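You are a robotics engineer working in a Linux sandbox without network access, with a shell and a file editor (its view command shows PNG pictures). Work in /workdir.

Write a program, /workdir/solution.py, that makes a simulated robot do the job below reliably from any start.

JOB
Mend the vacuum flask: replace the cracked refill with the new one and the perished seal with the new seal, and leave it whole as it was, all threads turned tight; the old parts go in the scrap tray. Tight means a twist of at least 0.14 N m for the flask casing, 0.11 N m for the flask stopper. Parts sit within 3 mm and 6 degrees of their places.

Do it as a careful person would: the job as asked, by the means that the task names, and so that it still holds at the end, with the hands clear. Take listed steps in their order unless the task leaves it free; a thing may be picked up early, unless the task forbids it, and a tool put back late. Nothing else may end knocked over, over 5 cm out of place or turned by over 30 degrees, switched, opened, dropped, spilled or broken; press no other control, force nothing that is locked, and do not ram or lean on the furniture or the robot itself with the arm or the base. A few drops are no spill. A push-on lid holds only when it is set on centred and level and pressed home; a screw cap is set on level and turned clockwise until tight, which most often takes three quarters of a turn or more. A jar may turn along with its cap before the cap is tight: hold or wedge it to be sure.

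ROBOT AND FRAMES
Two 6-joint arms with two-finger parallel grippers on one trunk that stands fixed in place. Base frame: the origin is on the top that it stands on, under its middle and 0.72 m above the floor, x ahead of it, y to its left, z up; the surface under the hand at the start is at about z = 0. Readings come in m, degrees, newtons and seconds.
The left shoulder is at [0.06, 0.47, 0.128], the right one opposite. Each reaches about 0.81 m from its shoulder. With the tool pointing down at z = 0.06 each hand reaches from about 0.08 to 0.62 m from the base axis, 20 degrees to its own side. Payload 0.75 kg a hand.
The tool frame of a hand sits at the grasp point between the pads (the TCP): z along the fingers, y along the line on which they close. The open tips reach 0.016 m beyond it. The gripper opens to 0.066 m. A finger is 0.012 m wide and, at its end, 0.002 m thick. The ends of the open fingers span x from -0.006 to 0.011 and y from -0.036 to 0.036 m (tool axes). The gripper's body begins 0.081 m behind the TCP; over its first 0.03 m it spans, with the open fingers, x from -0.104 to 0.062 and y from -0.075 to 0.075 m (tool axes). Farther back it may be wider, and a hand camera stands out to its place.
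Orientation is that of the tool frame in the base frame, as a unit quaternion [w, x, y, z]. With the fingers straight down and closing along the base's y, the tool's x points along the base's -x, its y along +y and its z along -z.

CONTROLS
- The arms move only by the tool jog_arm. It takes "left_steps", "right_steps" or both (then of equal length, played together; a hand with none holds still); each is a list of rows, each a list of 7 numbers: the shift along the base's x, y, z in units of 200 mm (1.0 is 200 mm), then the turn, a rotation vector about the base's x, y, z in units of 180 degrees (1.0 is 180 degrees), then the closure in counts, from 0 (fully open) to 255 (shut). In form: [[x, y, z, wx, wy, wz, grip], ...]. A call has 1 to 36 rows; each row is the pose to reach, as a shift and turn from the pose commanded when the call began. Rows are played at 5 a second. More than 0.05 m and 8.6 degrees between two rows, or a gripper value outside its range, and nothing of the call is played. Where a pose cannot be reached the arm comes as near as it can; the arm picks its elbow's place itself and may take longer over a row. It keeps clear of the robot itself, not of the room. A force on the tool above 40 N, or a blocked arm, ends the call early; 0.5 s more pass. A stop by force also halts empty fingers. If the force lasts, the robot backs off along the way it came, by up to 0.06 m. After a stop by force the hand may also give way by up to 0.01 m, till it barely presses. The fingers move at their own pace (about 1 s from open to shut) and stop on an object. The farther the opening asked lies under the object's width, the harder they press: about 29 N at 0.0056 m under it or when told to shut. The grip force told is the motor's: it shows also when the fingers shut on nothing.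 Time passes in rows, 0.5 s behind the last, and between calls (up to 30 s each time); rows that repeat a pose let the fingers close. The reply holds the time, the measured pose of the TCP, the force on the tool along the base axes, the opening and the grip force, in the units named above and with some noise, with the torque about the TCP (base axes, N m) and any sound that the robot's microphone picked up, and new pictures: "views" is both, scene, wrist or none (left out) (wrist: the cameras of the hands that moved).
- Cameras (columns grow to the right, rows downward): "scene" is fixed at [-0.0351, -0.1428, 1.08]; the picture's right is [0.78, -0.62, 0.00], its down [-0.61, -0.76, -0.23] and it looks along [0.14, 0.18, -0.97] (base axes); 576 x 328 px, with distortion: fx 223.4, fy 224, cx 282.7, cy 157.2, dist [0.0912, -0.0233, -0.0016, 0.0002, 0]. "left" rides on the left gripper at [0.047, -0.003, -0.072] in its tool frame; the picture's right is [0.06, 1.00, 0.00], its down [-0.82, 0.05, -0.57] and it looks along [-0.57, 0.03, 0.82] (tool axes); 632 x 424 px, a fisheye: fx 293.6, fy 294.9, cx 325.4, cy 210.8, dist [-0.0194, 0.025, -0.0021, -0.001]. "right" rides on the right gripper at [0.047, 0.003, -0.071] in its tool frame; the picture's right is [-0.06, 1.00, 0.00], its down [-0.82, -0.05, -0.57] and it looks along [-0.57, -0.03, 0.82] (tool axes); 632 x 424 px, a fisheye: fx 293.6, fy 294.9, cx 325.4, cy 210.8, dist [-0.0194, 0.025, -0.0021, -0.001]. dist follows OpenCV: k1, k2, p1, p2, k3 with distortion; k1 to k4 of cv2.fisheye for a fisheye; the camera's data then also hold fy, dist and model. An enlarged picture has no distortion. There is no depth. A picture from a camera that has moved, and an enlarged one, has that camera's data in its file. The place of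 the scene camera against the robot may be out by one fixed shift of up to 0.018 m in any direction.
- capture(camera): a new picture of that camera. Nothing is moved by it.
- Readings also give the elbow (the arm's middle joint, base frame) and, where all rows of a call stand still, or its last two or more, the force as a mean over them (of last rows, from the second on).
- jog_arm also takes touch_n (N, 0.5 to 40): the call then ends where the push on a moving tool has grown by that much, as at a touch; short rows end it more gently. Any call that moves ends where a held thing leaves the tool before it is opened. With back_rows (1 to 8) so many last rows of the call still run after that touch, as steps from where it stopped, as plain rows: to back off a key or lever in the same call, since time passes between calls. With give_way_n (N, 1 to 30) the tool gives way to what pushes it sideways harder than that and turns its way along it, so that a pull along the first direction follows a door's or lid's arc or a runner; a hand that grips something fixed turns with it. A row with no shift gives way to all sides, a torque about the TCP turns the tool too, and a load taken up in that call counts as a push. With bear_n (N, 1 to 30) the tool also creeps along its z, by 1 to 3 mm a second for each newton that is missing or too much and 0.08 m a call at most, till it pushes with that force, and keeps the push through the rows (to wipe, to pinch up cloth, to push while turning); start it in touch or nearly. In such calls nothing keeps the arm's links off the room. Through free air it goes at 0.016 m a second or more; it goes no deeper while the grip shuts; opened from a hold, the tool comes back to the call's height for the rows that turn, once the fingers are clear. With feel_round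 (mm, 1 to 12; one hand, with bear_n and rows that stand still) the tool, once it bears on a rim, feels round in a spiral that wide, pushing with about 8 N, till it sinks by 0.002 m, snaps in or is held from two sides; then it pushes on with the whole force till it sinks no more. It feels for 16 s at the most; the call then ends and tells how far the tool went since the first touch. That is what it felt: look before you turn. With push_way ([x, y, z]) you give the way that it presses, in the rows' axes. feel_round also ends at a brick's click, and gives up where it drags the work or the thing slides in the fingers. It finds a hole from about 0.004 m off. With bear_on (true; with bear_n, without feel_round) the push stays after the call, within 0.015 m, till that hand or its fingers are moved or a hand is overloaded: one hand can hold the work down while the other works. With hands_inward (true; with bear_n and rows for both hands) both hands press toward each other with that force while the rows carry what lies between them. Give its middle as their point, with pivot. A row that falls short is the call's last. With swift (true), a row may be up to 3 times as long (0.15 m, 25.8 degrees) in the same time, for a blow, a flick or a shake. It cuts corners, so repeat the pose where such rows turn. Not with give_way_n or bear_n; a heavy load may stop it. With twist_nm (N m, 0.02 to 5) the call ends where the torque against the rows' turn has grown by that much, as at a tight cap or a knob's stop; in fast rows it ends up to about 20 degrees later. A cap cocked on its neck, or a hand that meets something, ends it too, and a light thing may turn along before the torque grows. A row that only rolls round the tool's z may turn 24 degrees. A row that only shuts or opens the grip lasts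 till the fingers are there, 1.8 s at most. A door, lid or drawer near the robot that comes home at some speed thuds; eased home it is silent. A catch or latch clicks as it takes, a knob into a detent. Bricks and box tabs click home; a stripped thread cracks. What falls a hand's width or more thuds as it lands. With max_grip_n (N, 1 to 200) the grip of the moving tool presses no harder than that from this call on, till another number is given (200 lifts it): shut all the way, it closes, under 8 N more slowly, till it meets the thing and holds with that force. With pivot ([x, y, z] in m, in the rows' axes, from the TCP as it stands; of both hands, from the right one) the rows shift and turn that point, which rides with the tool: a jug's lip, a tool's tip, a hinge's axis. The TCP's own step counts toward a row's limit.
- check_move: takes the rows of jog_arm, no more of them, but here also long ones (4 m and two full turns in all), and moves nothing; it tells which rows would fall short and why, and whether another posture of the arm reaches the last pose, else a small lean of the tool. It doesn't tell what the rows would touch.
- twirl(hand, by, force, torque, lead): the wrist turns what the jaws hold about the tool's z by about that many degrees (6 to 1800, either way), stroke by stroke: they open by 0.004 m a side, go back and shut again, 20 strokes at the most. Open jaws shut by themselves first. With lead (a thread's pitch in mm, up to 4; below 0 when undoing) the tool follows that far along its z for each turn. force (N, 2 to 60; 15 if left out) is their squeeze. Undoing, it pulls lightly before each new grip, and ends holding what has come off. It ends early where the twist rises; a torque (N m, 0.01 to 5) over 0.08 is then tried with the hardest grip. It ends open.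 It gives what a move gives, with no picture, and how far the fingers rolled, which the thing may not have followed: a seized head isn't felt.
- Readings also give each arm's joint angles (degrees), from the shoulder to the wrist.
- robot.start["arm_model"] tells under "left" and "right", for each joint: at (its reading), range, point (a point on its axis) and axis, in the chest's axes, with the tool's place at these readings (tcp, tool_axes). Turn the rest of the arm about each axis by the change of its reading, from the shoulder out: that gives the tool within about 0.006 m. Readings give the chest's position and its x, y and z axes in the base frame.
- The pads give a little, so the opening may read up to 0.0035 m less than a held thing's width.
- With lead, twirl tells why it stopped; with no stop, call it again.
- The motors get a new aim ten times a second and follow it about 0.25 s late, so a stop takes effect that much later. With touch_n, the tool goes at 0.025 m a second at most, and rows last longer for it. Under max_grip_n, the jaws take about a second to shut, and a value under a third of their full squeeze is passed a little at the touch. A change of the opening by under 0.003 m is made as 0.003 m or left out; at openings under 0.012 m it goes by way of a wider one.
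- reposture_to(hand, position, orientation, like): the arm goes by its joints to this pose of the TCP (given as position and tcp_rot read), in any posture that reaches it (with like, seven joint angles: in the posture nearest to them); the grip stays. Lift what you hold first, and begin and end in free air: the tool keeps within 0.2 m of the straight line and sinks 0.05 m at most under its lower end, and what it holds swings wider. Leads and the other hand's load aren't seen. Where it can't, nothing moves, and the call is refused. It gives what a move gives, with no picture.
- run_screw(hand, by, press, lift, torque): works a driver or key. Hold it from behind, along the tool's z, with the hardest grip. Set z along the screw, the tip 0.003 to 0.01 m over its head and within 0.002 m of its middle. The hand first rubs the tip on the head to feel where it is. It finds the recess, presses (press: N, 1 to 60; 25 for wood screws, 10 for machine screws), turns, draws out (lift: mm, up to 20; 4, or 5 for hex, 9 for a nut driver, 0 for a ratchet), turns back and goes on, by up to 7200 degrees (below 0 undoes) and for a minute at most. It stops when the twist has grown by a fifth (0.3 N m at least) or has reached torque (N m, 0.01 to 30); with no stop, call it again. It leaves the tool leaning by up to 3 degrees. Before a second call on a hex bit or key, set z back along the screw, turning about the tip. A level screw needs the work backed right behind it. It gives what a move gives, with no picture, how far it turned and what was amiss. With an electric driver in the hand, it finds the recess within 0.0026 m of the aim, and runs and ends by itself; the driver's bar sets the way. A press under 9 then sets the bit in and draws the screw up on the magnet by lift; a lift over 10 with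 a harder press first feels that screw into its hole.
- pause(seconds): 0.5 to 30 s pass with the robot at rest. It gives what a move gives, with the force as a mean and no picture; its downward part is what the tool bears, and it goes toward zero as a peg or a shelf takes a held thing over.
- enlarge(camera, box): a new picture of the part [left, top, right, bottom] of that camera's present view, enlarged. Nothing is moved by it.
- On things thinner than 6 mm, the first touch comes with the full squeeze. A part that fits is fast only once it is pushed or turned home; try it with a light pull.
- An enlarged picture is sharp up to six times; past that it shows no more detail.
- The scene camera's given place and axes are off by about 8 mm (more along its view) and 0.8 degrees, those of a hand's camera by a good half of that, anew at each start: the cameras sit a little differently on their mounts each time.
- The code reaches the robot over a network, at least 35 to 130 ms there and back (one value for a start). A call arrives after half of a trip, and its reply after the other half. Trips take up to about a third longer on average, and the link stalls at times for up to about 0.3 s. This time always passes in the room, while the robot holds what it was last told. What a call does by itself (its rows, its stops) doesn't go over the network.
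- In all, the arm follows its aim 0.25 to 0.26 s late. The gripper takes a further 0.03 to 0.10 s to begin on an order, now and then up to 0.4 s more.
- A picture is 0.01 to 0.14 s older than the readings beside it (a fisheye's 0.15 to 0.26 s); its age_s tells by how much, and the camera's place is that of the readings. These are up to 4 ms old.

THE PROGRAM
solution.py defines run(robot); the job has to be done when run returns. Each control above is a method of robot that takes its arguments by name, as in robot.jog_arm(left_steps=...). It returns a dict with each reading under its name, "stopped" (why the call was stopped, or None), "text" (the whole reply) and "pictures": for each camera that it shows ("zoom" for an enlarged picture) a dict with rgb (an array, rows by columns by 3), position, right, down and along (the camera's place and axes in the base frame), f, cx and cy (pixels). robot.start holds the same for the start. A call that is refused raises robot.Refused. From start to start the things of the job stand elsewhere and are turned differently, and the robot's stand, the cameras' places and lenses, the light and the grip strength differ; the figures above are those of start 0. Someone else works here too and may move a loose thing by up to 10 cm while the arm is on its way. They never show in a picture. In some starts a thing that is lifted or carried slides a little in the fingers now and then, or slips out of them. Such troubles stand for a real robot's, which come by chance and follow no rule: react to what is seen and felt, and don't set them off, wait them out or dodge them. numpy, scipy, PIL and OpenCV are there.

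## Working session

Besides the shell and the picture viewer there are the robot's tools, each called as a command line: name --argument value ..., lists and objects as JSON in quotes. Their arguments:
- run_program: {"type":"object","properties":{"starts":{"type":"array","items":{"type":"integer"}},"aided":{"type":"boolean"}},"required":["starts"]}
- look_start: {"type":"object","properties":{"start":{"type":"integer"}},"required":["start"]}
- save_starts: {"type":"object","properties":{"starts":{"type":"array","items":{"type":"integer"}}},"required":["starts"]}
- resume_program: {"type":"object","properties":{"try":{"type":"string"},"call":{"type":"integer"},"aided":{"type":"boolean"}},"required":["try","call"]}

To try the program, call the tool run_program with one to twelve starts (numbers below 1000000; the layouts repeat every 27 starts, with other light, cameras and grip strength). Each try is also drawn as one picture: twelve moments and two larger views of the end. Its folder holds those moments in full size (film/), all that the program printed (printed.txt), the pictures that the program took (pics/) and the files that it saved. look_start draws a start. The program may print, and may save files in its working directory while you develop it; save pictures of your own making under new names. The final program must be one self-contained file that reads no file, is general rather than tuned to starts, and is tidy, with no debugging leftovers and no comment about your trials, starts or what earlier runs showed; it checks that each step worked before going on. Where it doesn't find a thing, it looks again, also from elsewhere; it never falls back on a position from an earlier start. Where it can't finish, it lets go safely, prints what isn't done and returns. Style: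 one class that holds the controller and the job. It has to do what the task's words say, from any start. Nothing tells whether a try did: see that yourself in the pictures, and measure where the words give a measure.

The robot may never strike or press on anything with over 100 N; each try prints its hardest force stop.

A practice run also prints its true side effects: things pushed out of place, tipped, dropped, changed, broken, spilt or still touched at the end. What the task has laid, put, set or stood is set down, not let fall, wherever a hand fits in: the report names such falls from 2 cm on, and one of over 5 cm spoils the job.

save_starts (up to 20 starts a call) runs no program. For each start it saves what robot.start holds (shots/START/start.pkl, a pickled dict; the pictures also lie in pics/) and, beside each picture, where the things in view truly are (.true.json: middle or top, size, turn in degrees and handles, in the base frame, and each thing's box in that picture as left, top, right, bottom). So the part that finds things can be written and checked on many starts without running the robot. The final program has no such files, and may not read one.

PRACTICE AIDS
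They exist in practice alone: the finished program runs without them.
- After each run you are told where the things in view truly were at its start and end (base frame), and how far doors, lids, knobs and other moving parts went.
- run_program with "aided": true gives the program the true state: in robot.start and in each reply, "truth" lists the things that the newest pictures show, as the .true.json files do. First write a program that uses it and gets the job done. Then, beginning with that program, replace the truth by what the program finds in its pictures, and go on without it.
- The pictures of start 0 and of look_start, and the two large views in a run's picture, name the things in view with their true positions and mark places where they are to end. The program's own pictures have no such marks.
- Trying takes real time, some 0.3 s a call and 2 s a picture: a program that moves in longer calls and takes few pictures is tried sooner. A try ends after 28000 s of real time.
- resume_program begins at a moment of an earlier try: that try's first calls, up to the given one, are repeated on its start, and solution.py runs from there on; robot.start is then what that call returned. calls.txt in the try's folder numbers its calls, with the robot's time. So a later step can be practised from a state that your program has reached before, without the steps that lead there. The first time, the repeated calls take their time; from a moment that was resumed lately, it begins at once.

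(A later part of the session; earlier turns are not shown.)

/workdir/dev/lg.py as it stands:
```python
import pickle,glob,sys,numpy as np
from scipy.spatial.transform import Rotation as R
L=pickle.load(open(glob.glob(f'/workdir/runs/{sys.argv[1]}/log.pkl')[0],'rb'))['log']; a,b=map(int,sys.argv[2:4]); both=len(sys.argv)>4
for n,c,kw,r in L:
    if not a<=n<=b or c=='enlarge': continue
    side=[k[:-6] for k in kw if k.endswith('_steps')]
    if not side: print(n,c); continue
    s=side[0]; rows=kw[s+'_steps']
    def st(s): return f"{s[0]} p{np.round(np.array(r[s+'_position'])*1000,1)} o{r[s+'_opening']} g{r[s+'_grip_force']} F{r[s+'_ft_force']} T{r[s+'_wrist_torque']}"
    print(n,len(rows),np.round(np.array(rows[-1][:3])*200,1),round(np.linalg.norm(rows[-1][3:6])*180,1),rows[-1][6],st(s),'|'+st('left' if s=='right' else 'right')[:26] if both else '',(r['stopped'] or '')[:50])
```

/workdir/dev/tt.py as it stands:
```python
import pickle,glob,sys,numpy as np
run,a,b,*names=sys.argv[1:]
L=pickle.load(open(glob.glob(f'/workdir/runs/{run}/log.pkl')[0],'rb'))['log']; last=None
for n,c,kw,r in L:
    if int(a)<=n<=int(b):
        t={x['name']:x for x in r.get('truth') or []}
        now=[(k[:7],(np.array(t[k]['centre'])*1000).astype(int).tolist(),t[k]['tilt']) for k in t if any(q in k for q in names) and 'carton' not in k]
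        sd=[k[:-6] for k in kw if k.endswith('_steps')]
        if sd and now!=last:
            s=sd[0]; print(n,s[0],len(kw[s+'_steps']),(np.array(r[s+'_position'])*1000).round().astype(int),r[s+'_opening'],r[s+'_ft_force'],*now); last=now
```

View /workdir/v/stuck.png

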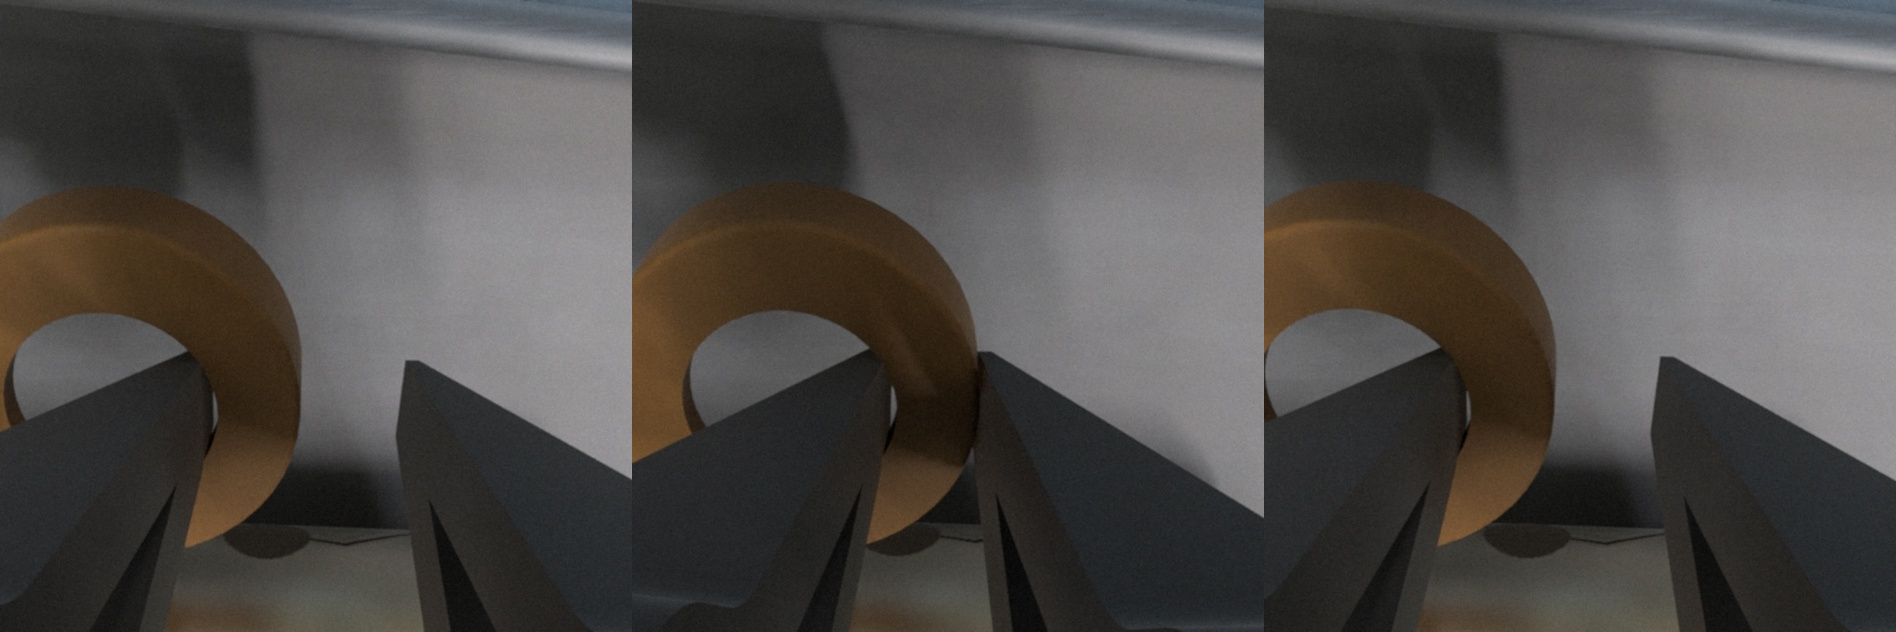

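```bash
cd /workdir; cat src/e_ctrl.py
```

```text
class FlaskMender:
    """The controller of both arms, and the job."""

    def __init__(self, robot):
        self.robot = robot
        self.reading = dict(robot.start)
        # What is believed of both arms' errors and of the things' places, and the covariance of that.
        self.belief = np.zeros(24 + 3 * len(THINGS))
        self.doubt = np.diag(np.r_[ERROR_SIZE, ERROR_SIZE, np.zeros(3 * len(THINGS))] ** 2)
        self.hands = []
        for first, side in ((0, "left"), (12, "right")):
            self.hands.append(Record(
                side=side, slots=np.arange(first, first + 12), errors=self.belief[first:first + 12],
                tips_seen=(FINGERTIPS - CAMERA_AT[side]) @ CAMERA_AXES[side], lens=robot.start["pictures"][side],
                closure=OPEN, load=None, last_look=np.zeros(6), slack=np.zeros(6)))
        self.things = []
        for first, (name, shape, stage) in zip(range(24, len(self.belief), 3), THINGS):
            self.things.append(Record(name=name, shape=shape, stage=stage, slots=np.arange(first, first + 3),
                                      place=self.belief[first:first + 3], standing=False, lying=None))
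        self.flask, self.casing, self.refill, self.seal, self.old_refill, self.old_seal = self.things
        self.overviews, self.in_trouble, self.random = [], False, np.random.default_rng(0)
        self.worker = self.holder = self.work = self.holder_rest = self.closed_height = self.tray_side = None
        self.tray = self.bare = self.clutter = self.off_table = None

    # ---- Readings and the model of the arms ----

    def call(self, control, **arguments):
        reply = getattr(self.robot, control)(**arguments)
        self.reading.update(reply)
        return reply

    @staticmethod
    def require(condition, complaint):
        if not condition:
            raise RuntimeError(complaint)

    def other(self, hand):
        return self.hands[hand is self.hands[0]]

    def opening(self, hand):
        return self.reading[hand.side + "_opening"]

    def read_pose(self, hand):
        w, x, y, z = self.reading[hand.side + "_tcp_rot"]
        return np.array(self.reading[hand.side + "_position"]), Rotation.from_quat([x, y, z, w]).as_matrix()

    def joints(self, hand):
        """The joint angles as read, sharpened by the finer reading of the tool's pose."""
        told = np.radians(np.delete(self.reading[hand.side + "_joint angles"], 2))
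        sharp = inverse(hand.side, *self.read_pose(hand), told[3])
        return sharp if np.abs(sharp - told).max() < 0.03 else told

    def pose(self, hand, joints=None, errors=None):
        """Where the pinch point truly is, and the tool's true axes."""
        joints = self.joints(hand) if joints is None else joints
        errors = hand.errors if errors is None else errors
        tcp, axes = forward(hand.side, joints + errors[:6])[:2]
        return tcp + errors[6:9] + axes @ PINCH, axes

    def solve(self, hand, point, axes, forearm_roll=0.0):
        """The joint readings that truly put the pinch point there; NaN where the arm can't."""
        joints = inverse(hand.side, point - axes @ PINCH - hand.errors[6:9], axes, forearm_roll) - hand.errors[:6]
        within = ((joints > JOINT_LOW) & (joints < JOINT_HIGH)).all(-1, keepdims=True)
        return np.where(within, joints, np.nan)

    def camera(self, hand, joints, errors=None):
        errors = hand.errors if errors is None else errors
        point, axes = self.pose(hand, joints, errors)
        camera_axes = axes @ turned(errors[9:]) @ CAMERA_AXES[hand.side]
        return point + axes @ (FINGERTIPS - PINCH) - camera_axes @ hand.tips_seen, camera_axes

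    def load_pose(self, hand):
        """The base and the axis of what the hand holds."""
        point, axes = self.pose(hand)
        return point + axes @ hand.load.base, axes @ hand.load.axis

    def fresh_view(self, hand, picture):
        view = make_view(picture)
        view.hand, view.joints, view.opening, view.load = hand, self.joints(hand), self.opening(hand), hand.load
        return self.place_view(view)

    def place_view(self, view):
        """Gives a view the true place of its camera, and of the fingers, the load and the post in front of it."""
        hand, load = view.hand, view.load
        view.eye, view.axes = self.camera(hand, view.joints)
        point, axes = self.pose(hand, view.joints)
        corners = FINGER + FINGERTIPS - PINCH + [0, view.opening / 2, 0]
        shaft = SHAFT_FOOT + grid([-0.03, 0.03], [-0.03, 0.03]).reshape(-1, 1, 3) + np.outer([0.04, 0.6], SHAFT_WAY)
        solids = [point + (corners * [1, side, 1]) @ axes.T for side in (-1, 1)] + [shaft.reshape(-1, 3)]
        if load:
            ring = load.base + load.shape.radius * toward(np.arange(0, 360, 30))[:, :2] @ across(load.axis)
            solids.append(point + np.vstack([ring, ring + load.axis * load.shape.height]) @ axes.T)
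        view.screens = [ConvexHull(solid).equations - [0, 0, 0, 0.0005] for solid in solids]
        return view

    # ---- Plain moves ----

    def play(self, hand, poses, closure=None, **options):
        """Sets the fingers and takes the tool through poses (as read), one to a row; true if a twist ended that."""
        tcp, axes = self.read_pose(hand)
        poses = [pose for pair in zip([(tcp, axes), *poses], poses) for pose in poses_between(*pair, 0.048, 0.145)]
        if closure is not None:
            hand.closure, poses = closure, [(tcp, axes), *poses]
        postures = inverse(hand.side, *map(np.array, zip((tcp, axes), *poses)), self.joints(hand)[3])
        for change in np.nan_to_num(np.diff(postures, axis=0)):
            hand.slack = np.clip(hand.slack + change, -JOINT_PLAY, JOINT_PLAY)
        for first in range(0, len(poses), 36):
            part = poses[first:first + 36]
            rows = [np.r_[(p - tcp) / 0.2, turn_between(axes, a) / np.pi].tolist() + [hand.closure] for p, a in part]
            stopped = self.call("jog_arm", **{hand.side + "_steps": rows}, views="none", **options)["stopped"]
            if stopped:
                self.require("torque grew" in stopped, stopped)
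                return True
            tcp, axes = part[-1]
        return False

    def nudge(self, hand, shift, turn=(0, 0, 0), step=0.02):
        """Shifts and turns the tool along a straight line; returns both as one vector."""
        tcp, axes = self.read_pose(hand)
        self.play(hand, poses_between((tcp, axes), (tcp + shift, turned(turn) @ axes), step, 0.12))
        return np.r_[shift, turn]

    def glide(self, hand, point, axes, step=0.02):
        """Heads straight for a true pose. A joint that turns back is asked for its play on top."""
        now = self.joints(hand)
        change = inverse(hand.side, point - axes @ PINCH - hand.errors[6:9], axes, now[3]) - hand.errors[:6] - now
        self.require(np.isfinite(change).all(), f"the {hand.side} hand can't reach its aim")
        change += (np.sign(change) * JOINT_PLAY - hand.slack) * np.minimum(1, np.abs(change) / np.radians(0.15)) ** 2
        (tcp, start), (aim, end) = forward(hand.side, now)[:2], forward(hand.side, now + change)[:2]
        return self.nudge(hand, aim - tcp, turn_between(start, end), step)

    def settle(self, hand, point, axes, within=0.001):
        """Goes to a true pose nearby and works off what the soft joints leave over."""
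        for _ in range(6):
            now, now_axes = self.pose(hand)
            miss, askew = np.linalg.norm((point - now) * [1, 1, 0.6]), np.linalg.norm(turn_between(now_axes, axes))
            if miss < within and askew < 6 * within + 0.003:
                return
            self.glide(hand, point, axes)

    def go_straight(self, hand, point, axes, within=0.001, step=0.02):
        """A straight way in short stretches, each of which corrects the last one's drift."""
        start = self.pose(hand)[0]
        count = int(np.linalg.norm(point - start) / step) + 1
        for k in range(1, count + 1):
            self.glide(hand, start + (point - start) * k / count, axes, step / 3)
        self.settle(hand, point, axes, within)

    def rise(self, hand, height):
        """Takes the pinch straight up to a height, or as near to that as the arm reaches."""
        point, axes = self.pose(hand)
        rises = np.linspace(0, height - point[2], 16)
        reachable = np.isfinite(self.solve(hand, point + np.outer(rises, UP), axes, self.joints(hand)[3])).all(-1)
        rise = rises[reachable].max(initial=0)
        if rise > 0.004:
            self.go_straight(hand, point + rise * UP, axes, 0.004, 0.03)

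    def push_down(self, hand, point, axes, force=4, step=0.003):
        """Lowers the pinch toward a point; true if it bears on something with that force first. It then eases off."""
        free, push, stalls, strain = 5.0, 0.0, 0, np.zeros(6)
        while self.pose(hand)[0][2] > point[2] + 0.0005:
            height = self.pose(hand)[0][2]
            if stalls < 2 and push < free + 8:
                strain += self.glide(hand, np.r_[point[:2], height - step], axes)
            else:
                strain += self.nudge(hand, -0.0025 * UP)
            push = self.reading[hand.side + "_ft_force"][2]
            if height - self.pose(hand)[0][2] > step / 2 and push < free + 4:
                free, stalls, strain = max(push, 0), 0, np.zeros(6)
                continue
            stalls += 1
            if push - free > force + 10 * (stalls == 1) or push > 32 or stalls > 5 + force / 1.5:
                self.nudge(hand, -0.8 * strain[:3], -0.8 * strain[3:], 0.005)
                return True
        return False

    def lean_down(self, hand):
        """Leans lightly on a standing thing that the hand holds, as the joints might else creep and lift it."""
        for _ in range(7):
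            if self.reading[hand.side + "_ft_force"][2] < 4:
                self.nudge(hand, -0.003 * UP)

    def grip(self, hand, width, force=200):
        """Opens the fingers to a width or, with none, shuts them on what is between them."""
        self.play(hand, [self.read_pose(hand)], closure_for(width), max_grip_n=force)

    def roll(self, hand, degrees, **options):
        """Grips hard and turns the last joint alone, anticlockwise above zero; true if a twist ended that."""
        tcp, axes = self.read_pose(hand)
        angles = np.radians(np.r_[np.linspace(0, degrees, int(abs(degrees) / 6) + 2)[1:], degrees])
        return self.play(hand, [(tcp, axes @ about(2, -angle)) for angle in angles], SHUT, max_grip_n=200, **options)

    # ---- Keeping clear ----

    def balls(self, hand, joints, load=None):
        """Balls (x, y, z, radius) that cover the hand, its load and, last of all, nine for the arm."""
        tcp, axes, elbow, wrist = forward(hand.side, joints + hand.errors[:6])
        finger = FINGER_BALLS + [0, WIDEST / 2, 0, 0]
        local = np.vstack([finger, finger * [1, -1, 1, 1], HAND_BALLS] + ([] if load is None else [load.balls]))
        middles = [tcp[..., None, :] + np.einsum("...ij,kj->...ki", axes, local[:, :3])]
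        for start, end, shares in ((wrist, elbow, [0.15, 0.3, 0.45, 0.6, 0.8]),
                                   (elbow, SHOULDER[hand.side], [0, 0.2, 0.4, 0.6])):
            middles.append(start[..., None, :] + (end - start)[..., None, :] * np.array(shares)[:, None])
        middles = np.concatenate(middles, -2) + hand.errors[6:9]
        radii = np.r_[local[:, 3], [0.04] * 5, [0.055] * 4]
        return np.concatenate([middles, np.broadcast_to(radii[:, None], middles.shape[:-1] + (1,))], -1)

    def room_at(self, points, ignore=(), clutter=True):
        """The distance of points from the post, the tray, the job's things and whatever else stands there."""
        gaps = [gap_to_cylinder(points, SHAFT_FOOT, POST_RADIUS, POST_HEIGHT),
                np.linalg.norm(np.cross(points - SHAFT_FOOT, SHAFT_WAY), axis=-1) - SHAFT_RADIUS]
        gaps += [gap_to_cylinder(points, thing.place, thing.shape.radius, thing.place[2] + thing.shape.height)
                 for thing in self.things if thing.standing and thing.name not in [other.name for other in ignore]]
        if self.tray is not None:
            gaps.append(gap_to_prism(gap_to_tray(self.tray, points), points, TRAY_RIM))
        if self.clutter is not None and clutter:
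            gaps.append(gap_to_prism(on_map(self.clutter, points), points, CLUTTER_HEIGHT))
        return np.min(gaps, 0)

    def clearance(self, hand, joints, ignore=(), load=None, others=None, table=False):
        """The least gap round the arm in each of these postures; -1 for one that it can't take.

        others are the balls of the other arm; left out, that arm counts where it now is.
        """
        balls = self.balls(hand, joints, load)
        middles, radii = balls[..., :3], balls[..., 3]
        gaps = self.room_at(middles, ignore)
        for side, shoulder in SHOULDER.items():
            part = slice(0, -9 if side == hand.side else None)
            for radius, height in ((0.105, 0.02), (0.097, 0.17)):
                beside = gap_to_cylinder(middles[..., part, :], shoulder, radius, height)
                gaps[..., part] = np.minimum(gaps[..., part], beside)
        other = self.other(hand)
        others = self.balls(other, self.joints(other), other.load) if others is None else others
        if len(others):
            gaps_between = cdist(np.nan_to_num(middles).reshape(-1, 3), others[:, :3]) - others[:, 3]
            gaps = np.minimum(gaps, gaps_between.min(1).reshape(gaps.shape))
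        if table:
            gaps = np.minimum(gaps, middles[..., 2] + 0.016)
        return np.nan_to_num((gaps - radii).min(-1), nan=-1.0)

    def rate_routes(self, hand, routes):
        """The cost and the least gap of routes, each given by the joint angles at its five corners."""
        legs = np.diff(routes, axis=1)
        postures = routes[:, :-1, None] + legs[:, :, None] * np.linspace(0.04, 1, 25)[:, None]
        gaps = self.clearance(hand, postures, load=hand.load, table=True)
        lengths = np.linalg.norm(legs * [1, 1, 1, 0.5, 0.5, 0.2], axis=-1)
        # With its wrist straight the arm keeps less closely to its way.
        straight = np.abs(postures[..., 4]) < STRAIGHT_WRIST
        tight = 8 * risk_of(gaps - 0.01 * straight) + 2 * straight
        costs = lengths.sum(1) + (tight.mean(2) * (lengths + 0.1)).sum(1) + 0.3 * tight.max((1, 2))
        # A load travels low, where a slip does least harm; an empty hand passes over whatever may have been moved.
        corners = self.pose(hand, routes)[0]
        heights, span = corners[:, 1:4, 2].mean(1), apart(corners[0, 0], corners[0, -1])
        costs += 8 * heights if hand.load else 60 * np.maximum(0.23 - heights, 0) * max(0, span - 0.06)
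        return costs + 30 * np.maximum(corners[..., 2].max(1) - SAFE_HEIGHT - 0.04, 0), gaps.min((1, 2))

    def plan_route(self, hand, goal):
        """The corners of a short way to the goal that keeps well clear of everything, and its least gap."""
< truncated lines 262-350 >
...:
        """An enlarged picture round these points."""
        self.call("pause", seconds=0.5)
        lens = self.fresh_view(hand, hand.lens)
        pixels = project(lens, (points[:, None] + margin * np.vstack([np.eye(3), -np.eye(3)])).reshape(-1, 3))
        size = np.array(lens.rgb.shape[1::-1])
        box = np.r_[np.clip(pixels.min(0), 0, size - 40), np.clip(pixels.max(0), 40, size)]
        picture = self.call("enlarge", camera=hand.side, box=[int(edge) for edge in box])["pictures"]["zoom"]
        return self.fresh_view(hand, picture)

    def find_own_fingers(self, hand):
        """Learns how the camera sits on the hand."""
        view = make_view(self.call("enlarge", camera=hand.side, box=[130, 60, 520, 320])["pictures"]["zoom"])
        view.eye, view.axes = CAMERA_AT[hand.side], CAMERA_AXES[hand.side]
        tips, share = find_fingertips(view, self.opening(hand))
        if share > 0.5:
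            hand.tips_seen = (tips - view.eye) @ view.axes
        return share > 0.5

    def put(self, thing, place, spread=0.005):
        """Notes that a thing now stands at about this place."""
        thing.place[:], thing.standing = place, True
        self.doubt[thing.slots] = self.doubt[:, thing.slots] = 0
        self.doubt[thing.slots, thing.slots] = np.array([spread, spread, 0.0003]) ** 2

    def inspect(self, view, thing):
        """Fits an upright thing to a view; if it is there, its place and the arm's errors are corrected by that."""
        hand, top = view.hand, thing.place + UP * thing.shape.height
        self.place_view(view)
        moved, hand.last_look = np.abs(view.joints - hand.last_look).max(), view.joints
        self.doubt[hand.slots, hand.slots] += ERROR_DRIFT ** 2 * min(1.0, 0.05 + moved)
        effect = np.zeros((6, len(self.belief)))
        effect[:3, thing.slots] = np.eye(3)
        for slot, change in zip(hand.slots, 1e-4 * np.eye(12)):
            eye, axes = self.camera(hand, view.joints, hand.errors + change)
            turn = turn_between(view.axes, axes)
            effect[:, slot] = -1e4 * np.r_[eye - view.eye + np.cross(turn, top - view.eye), turn]
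        expected = effect @ self.doubt @ effect.T
        found = match(view, thing.shape, thing.place, UP, expected + loosely(0.001, 0.3))
        self.debug_fit(view, thing, found)
        if found.share < 0.6:
            return False
        miss = np.r_[found.top - top, np.cross(UP, found.axis)[:2]]
        weight = np.linalg.inv((expected + found.doubt * (1 + (4 * (1 - found.share)) ** 4))[:5, :5])
        surprise = miss @ weight @ miss
        self.debug_surprise(surprise)
        if surprise > 25:
            return False
        gain = self.doubt @ effect[:5].T @ weight
        self.belief += gain @ miss
        self.doubt -= gain @ effect[:5] @ self.doubt
        self.doubt = (self.doubt + self.doubt.T) / 2
        return True

    def shows(self, view, thing):
        """How much of a thing's outline lies free in a view."""
        points = outline(Record(**{**vars(view), "screens": []}), thing.shape, thing.place, UP)[0]
        ends = thing.place + np.outer([0, thing.shape.height], UP)
        if len(points) < 20 or not in_sight(Record(**{**vars(view), "screens": []}), ends).all():
            return 0.0
        rays = points[:, None] + (view.eye - points)[:, None] * np.linspace(0.02, 0.9, 30)[:, None]
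        return float((in_sight(view, points) & (self.room_at(rays, [thing], False).min(1) > 0)).mean())

    def study(self, thing, views):
        """Inspects a thing in those views that show it well; tells in how many it was found."""
        good = [view for view in views if self.shows(view, thing) > 0.7]
        good.sort(key=lambda view: unit(view.eye - thing.place)[2])
        count = sum(self.inspect(view, thing) for view in good)
        for view in views:
            self.place_view(view)
        return count

    def possible_places(self, thing, within):
        """The cells of the map where a thing may have got to, within so far of its last place."""
        points = map_points(0.01)
        reach = np.min([apart(points, shoulder) for shoulder in SHOULDER.values()], 0)
        allowed = (self.room_at(points) > 0.5 * thing.shape.radius) & (ring_mean(self.bare, 0.035, 0.06) > 0.4)
        if thing is self.old_refill or thing is self.old_seal:
            allowed |= gap_to_tray(self.tray, points) < 0
        return allowed & (reach > 0.11) & (reach < 0.6) & (apart(points, thing.place) < within)

    def ground(self, place):
        """The point of the table, or of the tray's floor, under a place."""
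        return np.r_[place[:2], TRAY_FLOOR if self.tray is not None and gap_to_tray(self.tray, place) < 0 else 0.0]

    def locate(self, thing, views, within=np.inf):
        """Searches the views for a standing thing: of the likeliest places it takes the one that most views confirm."""
        thing.standing = False
        before, best = (self.belief.copy(), self.doubt.copy()), (0, None, None)
        for place, merit in peaks(likeness(views, thing.shape) * self.possible_places(thing, within), 3):
            self.debug_peak(thing, place, merit)
            if merit > 0.09:
                self.put(thing, self.ground(place), 0.004 if self.flask.standing else 0.02)
                tried = merit * self.study(thing, views), self.belief.copy(), self.doubt.copy()
                best = tried if tried[0] > best[0] else best
                self.belief[:], self.doubt[:] = before
        thing.standing = best[0] > 0
        if thing.standing:
            self.belief[:], self.doubt[:] = best[1:]
        for view in views:
            self.place_view(view)
        return thing.standing

    def locate_fallen(self, thing, views, within):
        """Searches the views for a long part that lies on its side."""
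        shape, bearings, fits = thing.shape, np.arange(0, 180, 6), []
        if shape.height < 2 * shape.radius:
            return False
        tones = sum(merged(views, name, shape.radius) for name in ("warm", "not table")) / 2
        merits = rectangles(tones, (shape.height, 2 * shape.radius), bearings)
        for place, merit in peaks(merits.max(0) * self.possible_places(thing, within), 4):
            middle, along = self.ground(place) + shape.radius * UP, toward(on_map(bearings[merits.argmax(0)], place))
            self.debug_peak(thing, place, merit)
            for view in sorted(views, key=lambda view: np.linalg.norm(view.eye - middle))[:4 if merit > 0.2 else 0]:
                if in_sight(view, middle + np.outer([-0.5, 0, 0.5], along * shape.height)).all():
                    fits += [match_fallen(view, shape, middle, axis) for axis in (along, -along)]
        fits = [fit for fit in fits if fit.share > 0.55]
        self.debug_fallen(thing, fits)
        if fits:
            thing.lying = max(fits, key=lambda fit: fit.share)
            thing.place[:] = self.ground(thing.lying.middle)
        return bool(fits)

    def map_bare_table(self):
        bare = sum(from_above(view, "table", 0.0)[0] > 0.5 for view in self.overviews) > 0
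        patches = cv2.connectedComponents((ring_mean(bare, 0, 0.012) > 0.9).astype(np.uint8))[1]
        self.bare = ring_mean(patches == 1 + np.bincount(patches.ravel(), minlength=2)[1:].argmax(), 0, 0.012) > 0.02

    def behind_flask(self):
        """The cells of the map that the overviews would show, were the flask not in the way."""
        hidden, shown = np.zeros((2,) + MAP_SHAPE, bool)
        points = map_points()
        for view in self.overviews if self.flask.standing else ():
            rays = points + (view.eye - points) * np.linspace(0, FLASK.height / view.eye[2], 8)[:, None, None, None]
            seen = from_above(view, "table", 0.0)[1]
            blocked = apart(rays, self.flask.place).min(0) < FLASK.radius + 0.015
            hidden, shown = hidden | seen & blocked, shown | seen & ~blocked
        return hidden & ~shown

    def map_table(self):
        """Maps where the table has been seen bare; whatever else stands on it is kept clear of."""
        self.map_bare_table()
        bare = self.bare
        table = np.zeros(MAP_SHAPE, np.uint8)
        cv2.fillConvexPoly(table, cv2.convexHull(cv2.findNonZero(bare.astype(np.uint8))), 1)
        self.off_table = MAP_CELL * cv2.distanceTransform(table, cv2.DIST_L2, 5)
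        self.tray = self.clutter = None
        self.tray = find_tray(self.overviews, self.off_table > 0.05)
        points = map_points()
        known = (self.room_at(points) < 0.02) | self.behind_flask()
        for shoulder in SHOULDER.values():
            known |= (np.abs(points - shoulder + [0.04, 0, 0])[..., :2] < [0.16, 0.125]).all(-1)
        unknown = (self.off_table > 0) & ~bare & ~known
        unknown = ring_mean(ring_mean(unknown, 0, 0.032) > 0.97, 0, 0.045) * unknown > 0.01
        self.clutter = MAP_CELL * cv2.distanceTransform((~unknown).astype(np.uint8), cv2.DIST_L2, 5)

    def take_stock(self):
        """Finds everything in the overviews taken so far."""
        middle = grid(np.arange(0, 0.25, 0.01), np.arange(-0.35, 0.35, 0.01)).reshape(-1, 3)
        for hand in self.hands:
            views = [view for view in self.overviews if view.hand is hand]
            for view in views:
                view.table_colour = usual_colour(views, middle)
        self.map_bare_table()
        self.locate(self.flask, self.overviews)
        self.map_table()
        self.locate(self.seal, self.overviews)
        self.locate(self.refill, self.overviews)

    def measure(self, hand, thing):
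        """Looks closely at a standing thing; true if it is where it is expected, and its place is then exact."""
        ends = thing.place + np.outer([0, thing.shape.height], UP)
        view = self.close_up(hand, ends, thing.shape.radius + 0.01)
        if self.inspect(view, thing):
            return True
        before = self.belief.copy(), self.doubt.copy()
        self.put(thing, thing.place, 0.008)
        self.doubt[hand.slots, hand.slots] += (0.4 * ERROR_SIZE) ** 2
        if self.inspect(view, thing):
            return True
        self.belief[:], self.doubt[:] = before
        return False

    def sight_load(self, viewer, carrier, length):
        """Looks at the lower end of a held part to learn how it sits; true if that is about as expected."""
        load, (base, axis), own = carrier.load, self.load_pose(carrier), viewer is carrier
        view = self.close_up(viewer, base + np.outer([-0.008, length], axis), load.shape.radius + 0.008)
        if own:
            view.screens.pop()
        for spread in [0.002] if own else [0.002, 0.006]:
            found = match(view, load.shape, *self.load_pose(carrier), loosely(spread, 700 * spread))
            self.debug_load(view, carrier, found)
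            if found.share > 0.65 and found.rim_share > 0.62 * own:
                self.hold(carrier, load.thing, found.base, found.axis, square=own)
                return True
        return False

    def sight_slid_load(self, hand):
        """Looks for a part that may have slid or swung in the fingers."""
        view, load = self.overview(hand), hand.load
        view.screens.pop()
        found = match_held(view, load.shape, *self.pose(hand), load.base, load.axis)
        self.debug_slid(view, hand, found)
        if found.merit > 1.15:
            self.hold(hand, load.thing, found.base, found.axis, square=True)

    def casing_height(self):
        """How high over the base of the held foot the holder's camera shows the red of the casing to begin."""
        view = self.close_up(self.holder, self.held_foot() + np.outer([0.01, 0.05], UP), 0.035)
        base, heights = self.held_foot(), np.arange(0.012, 0.05, 0.0001)
        spokes = toward(bearing_of(view.eye - base) + np.arange(-30, 31, 3))
        wall = base + CASING.radius * spokes[:, None] + np.outer(heights, UP)
        red, green, _ = np.moveaxis(sample(view.rgb.astype(np.float32), project(view, wall)), -1, 0)
        redness = np.median(red - green, 0)
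        return heights[np.cumsum(max(0.4 * redness.max(), 8) - redness).argmax()]

    def casing_middle(self):
        """Where the worker, with its fingers round the casing on the foot, sees its axis at the height of the grip."""
        base = self.flask.place + 0.027 * UP
        view = self.close_up(self.worker, base + np.outer([0, CASING.grip], UP), CASING.radius + 0.008)
        found = match(view, CASING, base, UP, loosely(0.003, 1.5))
        self.debug_middle(view, found)
        base, axis = (found.base, found.axis) if found.share > 0.6 else (base, UP)
        return base + axis * (FLASK.grip - base[2])

    def overview(self, hand):
        """A whole picture, with the colour that the table has in it once that has been mapped."""
        self.call("pause", seconds=0.5)
        view = self.fresh_view(hand, self.call("capture", camera=hand.side)["pictures"][hand.side])
        if self.bare is not None:
            points = map_points()[self.bare][::7]
            points = points[in_sight(view, points)]
            nearest = points[np.argsort(apart(points, view.eye))[:1500]]
            view.table_colour = usual_colour([view], nearest) if len(nearest) else self.overviews[0].table_colour
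        return view

    def survey(self, hand, stations):
        """Takes a picture from each station that the hand is free to go to."""
        mirror, views = 1 if hand.side == "left" else -1, []
        for x, y, bearing, dip in stations:
            pose = np.array([x, y * mirror, SAFE_HEIGHT]), attitude(bearing * mirror, dip)
            if self.clearance(hand, self.solve(hand, *pose), load=hand.load) > 0.01:
                self.travel(hand, *pose)
                views.append(self.overview(hand))
        return views

    def search(self, hand, thing):
        """Looks for a thing that is not where it was: from round its last place, then from farther off."""
        print(f"Looking for the {thing.name}.")
        self.rise(hand, thing.shape.height + 0.04)
        self.make_way_for(hand)
        thing.standing, thing.lying, views = False, None, []
        bearings = bearing_of(thing.place - SHOULDER[hand.side]) + np.arange(-120, 121, 15)
        points, axes = thing.place * [1, 1, 0] + SAFE_HEIGHT * UP - 0.1 * toward(bearings), attitude(bearings)
        risks = self.risk(hand, points, axes) + 0.001 * np.abs(bearings - bearings.mean())
        while len(views) < 3 and risks.min() < 1:
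            best = risks.argmin()
            self.travel(hand, points[best], axes[best])
            views.append(self.overview(hand))
            risks[np.abs(bearings - bearings[best]) < 50] = np.inf
        for stations, within in (([], 0.16), (STATIONS, 0.25), (MORE_STATIONS, np.inf)):
            views += self.survey(hand, stations)
            if views and (self.locate(thing, views, within) or self.locate_fallen(thing, views, within)):
                return
        raise RuntimeError(f"the {thing.name} can't be found")
```

```bash
cd /workdir; python3 dev/lg.py 065_start411 455 482 | cut -c1-220; python3 dev/tt.py 065_start411 455 490 "perished seal" | cut -c1-160
```

```text
455 1 [-1.6  1.3 -0.3] 0.5 170 l p[207.1 -69.   24.7] o0.0217 g0.0 F[-0.1, 1.5, 0.7] T[-0.06, -0.1, -0.03]  
456 2 [0. 0. 0.] 0.0 255 l p[207.1 -67.6  24.7] o0.0099 g16.4 F[0.8, -0.6, 6.9] T[0.18, 0.03, -0.02]  
457 4 [ 0.8 -3.  30. ] 1.3 255 l p[206.9 -67.6  36.4] o0.0099 g16.2 F[0.4, -0.5, -2.3] T[-0.12, -0.01, 0.05]  
458 1 [-0.2  0.4  8. ] 0.5 255 l p[206.9 -68.5  45.7] o0.0095 g15.6 F[2.7, -10.1, -0.8] T[0.03, -0.05, 0.0]  
459 24 [-179.7  297.4   29.9] 18.6 255 l p[ 28.2 225.1  98.4] o0.0095 g15.7 F[-0.3, -0.1, 2.1] T[0.09, -0.06, -0.05]  
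460 2 [  0.5   3.5 -37.8] 2.4 255 l p[ 28.4 227.3  62.4] o0.0095 g16.0 F[-0.3, -0.5, 2.8] T[0.14, -0.07, -0.04]  
461 1 [-1.2  0.7  1.4] 1.0 255 l p[ 28.5 228.9  59.6] o0.0095 g16.4 F[-0.1, -4.0, -0.3] T[0.08, -0.01, -0.03]  
462 1 [-0.6  0.8 -7.2] 0.5 255 l p[ 27.1 230.   55.7] o0.0095 g16.2 F[-0.2, -1.5, 1.0] T[0.07, -0.07, 0.0]  
463 1 [ 2.3 -2.1 -3.6] 0.5 255 l p[ 28.4 228.8  52. ] o0.0095 g15.9 F[-0.5, 0.4, 2.0] T[0.09, -0.01, -0.01]  
464 1 [-0.9  1.  -4.7] 0.6 255 l p[ 28.8 228.8  47.5] o0.0095 g16.2 F[1.2, 0.0, 2.4] T[0.09, 0.06, 0.01]  
465 1 [-0.5 -0.2 -4. ] 0.2 255 l p[ 28.3 229.3  42.7] o0.0095 g16.3 F[-0.5, -0.7, 2.1] T[0.11, 0.03, -0.02]  
466 1 [ 0.6 -0.9 -3.9] 0.8 255 l p[ 29.1 228.4  39.3] o0.0095 g16.3 F[-0.6, -0.3, 2.6] T[0.12, -0.03, -0.04]  
467 1 [-1.2  0.2 -4. ] 0.2 255 l p[ 28.3 228.4  34.6] o0.0095 g16.3 F[0.0, -0.3, 2.1] T[0.12, -0.02, -0.04]  
468 1 [ 0.9 -0.  -4. ] 0.2 255 l p[ 28.3 227.6  31.6] o0.0095 g15.3 F[0.4, -1.3, 1.1] T[0.1, -0.02, -0.04]  
469 1 [ 1.   0.8 -4. ] 0.2 255 l p[ 28.5 228.1  27.3] o0.0095 g15.7 F[-0.1, 0.8, 5.5] T[0.13, -0.12, -0.01]  
470 1 [ 0.8  0.2 -4. ] 0.2 255 l p[ 28.6 227.9  27. ] o0.0095 g16.0 F[0.8, 5.3, 25.4] T[0.18, -0.11, 0.03]  
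471 2 [-1.4 -0.8  6.5] 0.3 255 l p[ 28.5 228.4  27.2] o0.0095 g16.3 F[-0.7, -2.1, 1.7] T[-0.28, -0.02, -0.02]  
472 2 [0. 0. 0.] 0.0 170 l p[ 28.4 229.2  27.6] o0.0217 g0.2 F[0.4, -1.4, 0.9] T[-0.09, 0.03, 0.01]  
473 2 [-0.6  0.2 15.4] 0.3 170 l p[ 28.4 234.4  37.5] o0.0217 g0.0 F[-1.1, -0.7, -4.5] T[-0.07, 0.0, 0.0]  
474 3 [-1.2 -4.8 20.9] 1.3 170 l p[ 27.3 229.6  58.1] o0.0217 g0.0 F[0.0, -0.1, -3.7] T[-0.13, 0.01, 0.03]  
475 2 [0. 0. 0.] 0.0 0 l p[ 27.8 229.1  60. ] o0.0657 g0.1 F[-0.6, 0.8, -2.0] T[-0.1, 0.02, 0.0]  
476 30 [ 113.5 -115.   276.3] 165.7 0 l p[139.1 109.2 335.8] o0.0657 g0.1 F[-2.1, 3.8, -3.7] T[0.09, 0.05, -0.04]  
477 pause
478 capture
479 4 [ 1.2 41.1 -0.2] 15.5 0 l p[142.5 149.5 337.1] o0.0657 g0.1 F[-1.6, 3.2, -4.3] T[-0.1, 0.03, -0.01]  
480 pause
481 capture
482 10 [-91.9  89.9  -1.1] 70.1 0 l p[ 51.6 236.1 337. ] o0.0657 g0.1 F[0.5, -4.0, 2.4] T[-0.11, -0.06, 0.04]  
455 l 1 [207 -69  25] 0.0217 [-0.1, 1.5, 0.7] ('perishe', [218, -84, 6], 0)
456 l 2 [207 -68  25] 0.0099 [0.8, -0.6, 6.9] ('perishe', [218, -83, 6], 0)
457 l 4 [207 -68  36] 0.0099 [0.4, -0.5, -2.3] ('perishe', [218, -83, 18], 0)
458 l 1 [207 -68  46] 0.0095 [2.7, -10.1, -0.8] ('perishe', [218, -84, 27], 0)
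459 l 24 [ 28 225  98] 0.0095 [-0.3, -0.1, 2.1] ('perishe', [47, 212, 82], 3)
460 l 2 [ 28 227  62] 0.0095 [-0.3, -0.5, 2.8] ('perishe', [46, 215, 45], 0)
461 l 1 [ 28 229  60] 0.0095 [-0.1, -4.0, -0.3] ('perishe', [46, 217, 42], 0)
462 l 1 [ 27 230  56] 0.0095 [-0.2, -1.5, 1.0] ('perishe', [45, 218, 38], 1)
463 l 1 [ 28 229  52] 0.0095 [-0.5, 0.4, 2.0] ('perishe', [46, 217, 35], 1)
464 l 1 [ 29 229  48] 0.0095 [1.2, 0.0, 2.4] ('perishe', [46, 217, 30], 0)
465 l 1 [ 28 229  43] 0.0095 [-0.5, -0.7, 2.1] ('perishe', [45, 217, 26], 1)
466 l 1 [ 29 228  39] 0.0095 [-0.6, -0.3, 2.6] ('perishe', [46, 217, 22], 1)
467 l 1 [ 28 228  35] 0.0095 [0.0, -0.3, 2.1] ('perishe', [45, 217, 17], 1)
468 l 1 [ 28 228  32] 0.0095 [0.4, -1.3, 1.1] ('perishe', [45, 216, 14], 1)
469 l 1 [ 28 228  27] 0.0095 [-0.1, 0.8, 5.5] ('perishe', [45, 216, 10], 0)
471 l 2 [ 28 228  27] 0.0095 [-0.7, -2.1, 1.7] ('perishe', [45, 217, 10], 0)
472 l 2 [ 28 229  28] 0.0217 [0.4, -1.4, 0.9] ('perishe', [51, 216, 10], 0)
473 l 2 [ 28 234  38] 0.0217 [-1.1, -0.7, -4.5] ('perishe', [51, 221, 20], 1)
474 l 3 [ 27 230  58] 0.0217 [0.0, -0.1, -3.7] ('perishe', [51, 216, 41], 0)
475 l 2 [ 28 229  60] 0.0657 [-0.6, 0.8, -2.0] ('perishe', [72, 209, 42], 0)
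476 l 30 [139 109 336] 0.0657 [-2.1, 3.8, -3.7] ('perishe', [100, 104, 318], 15)
479 l 4 [142 150 337] 0.0657 [-1.6, 3.2, -4.3] ('perishe', [119, 29, 21], 133)
482 l 10 [ 52 236 337] 0.0657 [0.5, -4.0, 2.4]
```

```bash
cd /workdir; sed -n 260,352p src/e_ctrl.py; cat dev/m.sh dev/final.sh dev/full.py; ls dev
```

```text
    def plan_route(self, hand, goal):
        """The corners of a short way to the goal that keeps well clear of everything, and its least gap."""
        start = self.joints(hand)
        ends, end_axes = self.pose(hand, np.array([start, goal]))
        middle, middle_axes = self.pose(hand, (start + goal) / 2)
        detours = grid(*[[0, -0.06, 0.06, -0.13, 0.13]] * 2).reshape(-1, 3)
        routes = []
        for level in (0, 0.05, 0.1, 0.15, 0.19, 0.23, 0.27, 0.3, 0.33):
            raised = np.vstack([ends, middle + detours])
            raised[:, 2] = np.maximum(raised[:, 2], level)
            corners = self.solve(hand, raised, np.concatenate([end_axes, [middle_axes] * len(detours)]))
            corners[:2] = np.where(np.isnan(corners[:2]), [start, goal], corners[:2])
            routes += [[start, corners[0], via, corners[1], goal]
                       for via in [corners[:2].mean(0), *corners[2:]] if not np.isnan(via).any()]
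        routes = np.array(routes)
        costs, gaps = self.rate_routes(hand, routes)
        end_gaps = self.clearance(hand, np.array([start, goal]), load=hand.load, table=True)
        # If the best of those is tighter than its ends, its corners are shifted at random till it isn't.
        for spread in (0.25, 0.25, 0.15, 0.15, 0.08, 0.08):
            if gaps[costs.argmin()] > min(0.018, end_gaps.min() - 0.002):
                break
            routes = np.tile(routes[np.argsort(costs)[:5]], (40, 1, 1))
            shifts = self.random.normal(size=(195, 3, 6)) * [0.4, 0.6, 0.6, 1, 1, 1] * spread
            shifts *= self.random.random((195, 3, 1)) < 0.5
            routes[5:, 1:4] = np.clip(routes[5:, 1:4] + shifts, JOINT_LOW, JOINT_HIGH)
            costs, gaps = self.rate_routes(hand, routes)
        # A way may begin closer to something than it should, as long as it leads off from there.
        return routes[costs.argmin()], gaps[costs.argmin()] - min(0, end_gaps[0])

    def postures_along(self, hand, corners):
        """Joint angles along a route, one set for each row."""
        postures, pace = [], 0.02 if hand.load else 0.04
        for start, end in zip(corners[:-1], corners[1:]):
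            tcps, turns = forward(hand.side, np.linspace(start, end, 41))[:2]
            shift = np.linalg.norm(np.diff(tcps, axis=0), axis=1).max()
            turn = max(np.linalg.norm(turn_between(a, b)) for a, b in zip(turns[:-1], turns[1:]))
            count = int(np.ceil(max(40 * shift / pace, 40 * turn / 0.13, np.abs(end - start).max() / 0.15) - 0.02))
            postures += list(np.linspace(start, end, count + 1)[1:])
        return postures

    def travel(self, hand, point, axes, may_ask=True):
        """Takes the hand through free air to a true pose; where it is tight, it may ask the other to make way."""
        goal = self.solve(hand, point, axes)
        if np.isnan(goal).any():
            goal = self.solve(hand, point, axes, np.pi)
        self.require(np.isfinite(goal).all(), f"the {hand.side} hand can't reach its aim")
        for _ in range(4):
            route, gap = self.plan_route(hand, goal)
            if gap < 0.012 and may_ask and self.make_way_for(hand):
                route, gap = self.plan_route(hand, goal)
            self.require(gap > -0.006, f"the {hand.side} hand has no free way")
            self.follow(hand, self.postures_along(hand, route))
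            now, now_axes = self.pose(hand)
            if np.linalg.norm(now - point) < 0.035 and np.linalg.norm(turn_between(now_axes, axes)) < 0.25:
                return
        raise RuntimeError(f"the {hand.side} hand doesn't get to its aim")

    def follow(self, hand, postures):
        """Takes the arm through postures in rows, and by its joints where the wrist has to pass through straight."""
        postures = [posture for posture in postures[:-1] if abs(posture[4]) > STRAIGHT_WRIST] + postures[-1:]
        while postures:
            bend = self.joints(hand)[4]
            done = list(takewhile(lambda posture: posture[4] * bend > 0.02, postures))
            if done:
                self.play(hand, [forward(hand.side, posture)[:2] for posture in done])
            del postures[:len(done)]
            if postures:
                # Rows let the forearm's roll stray, so a second try begins from the last posture as it was planned.
                count = self.go_by_joints(hand, postures[:6]) or (
                    self.go_by_joints(hand, done[:-4:-1]) and self.go_by_joints(hand, postures[:6]))
                if not count:
                    return
                del postures[:count]

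    def go_by_joints(self, hand, postures):
        """Goes to the first of these postures that the arm finds a way to; tells which that was, counting from 1."""
        for count, posture in enumerate(postures, 1):
            tcp, axes = forward(hand.side, posture)[:2]
            x, y, z, w = Rotation.from_matrix(axes).as_quat()
            try:
                reply = self.call("reposture_to", hand=hand.side, position=tcp.tolist(), orientation=[w, x, y, z],
                                  like=np.insert(np.degrees(posture), 2, 0).tolist())
            except self.robot.Refused:
                continue
            self.require(not reply["stopped"], reply["stopped"])
            return count
        return 0

    # ---- Looking ----

    def close_up(self, hand, points, margin=0.012):
        """An enlarged picture round these points."""
        self.call("pause", seconds=0.5)
#!/bin/bash
cd /workdir; cat src/*.py dev/dbg.py "$@" > solution.py; python3 -m pyflakes solution.py 2>/dev/null; python3 -c "import ast;ast.parse(open('/workdir/solution.py').read())"
#!/bin/bash
cd /workdir
{ cat src/*.py | grep -v '^ *self\.debug_'; printf '\n\ndef run(robot):\n    FlaskMender(robot).mend()\n'; } > ${1:-solution.py}
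python3 -c "import ast;ast.parse(open('${1:-solution.py}').read())"; python3 -m pyflakes ${1:-solution.py} 2>/dev/null; python3 -m pycodestyle --max-line-length=120 ${1:-solution.py} 2>/dev/null
def main(s):
    s.mend()
args.py
bot.py
cal1.py
cal2.py
cal3.py
dbg.py
det.py
e1.py
e10.py
e11.py
e12.py
e13.py
e14.py
e15.py
e2.py
e3.py
e4.py
e5.py
e6.py
e7.py
e8.py
e9.py
ed.py
final.sh
fit.py
full.py
jt.py
kin.py
lg.py
lib.py
m.sh
m2.sh
mk.sh
o.sh
off.py
p1.py
p2.py
p3.py
p4.py
p5.py
pics.sh
plan.py
q.py
rims.py
rz.py
s6.py
s6b.py
st.py
t.py
t1.py
t_drop.py
t_foot.py
t_inhand.py
t_knock.py
t_knock2.py
t_ref.py
t_rep.py
t_slid.py
t_slide.py
t_slide2.py
t_stuck.py
tc.py
tray2.py
tray3.py
tray4.py
tt.py
undef.py
ws.py
x1.py
x10.py
x11.py
x12.py
x13.py
x14.py
x15.py
x16.py
x17.py
x18.py
x19.py
x2.py
x20.py
x21.py
x3.py
x4.py
x5.py
x6.py
x7.py
x8.py
x9.py
```

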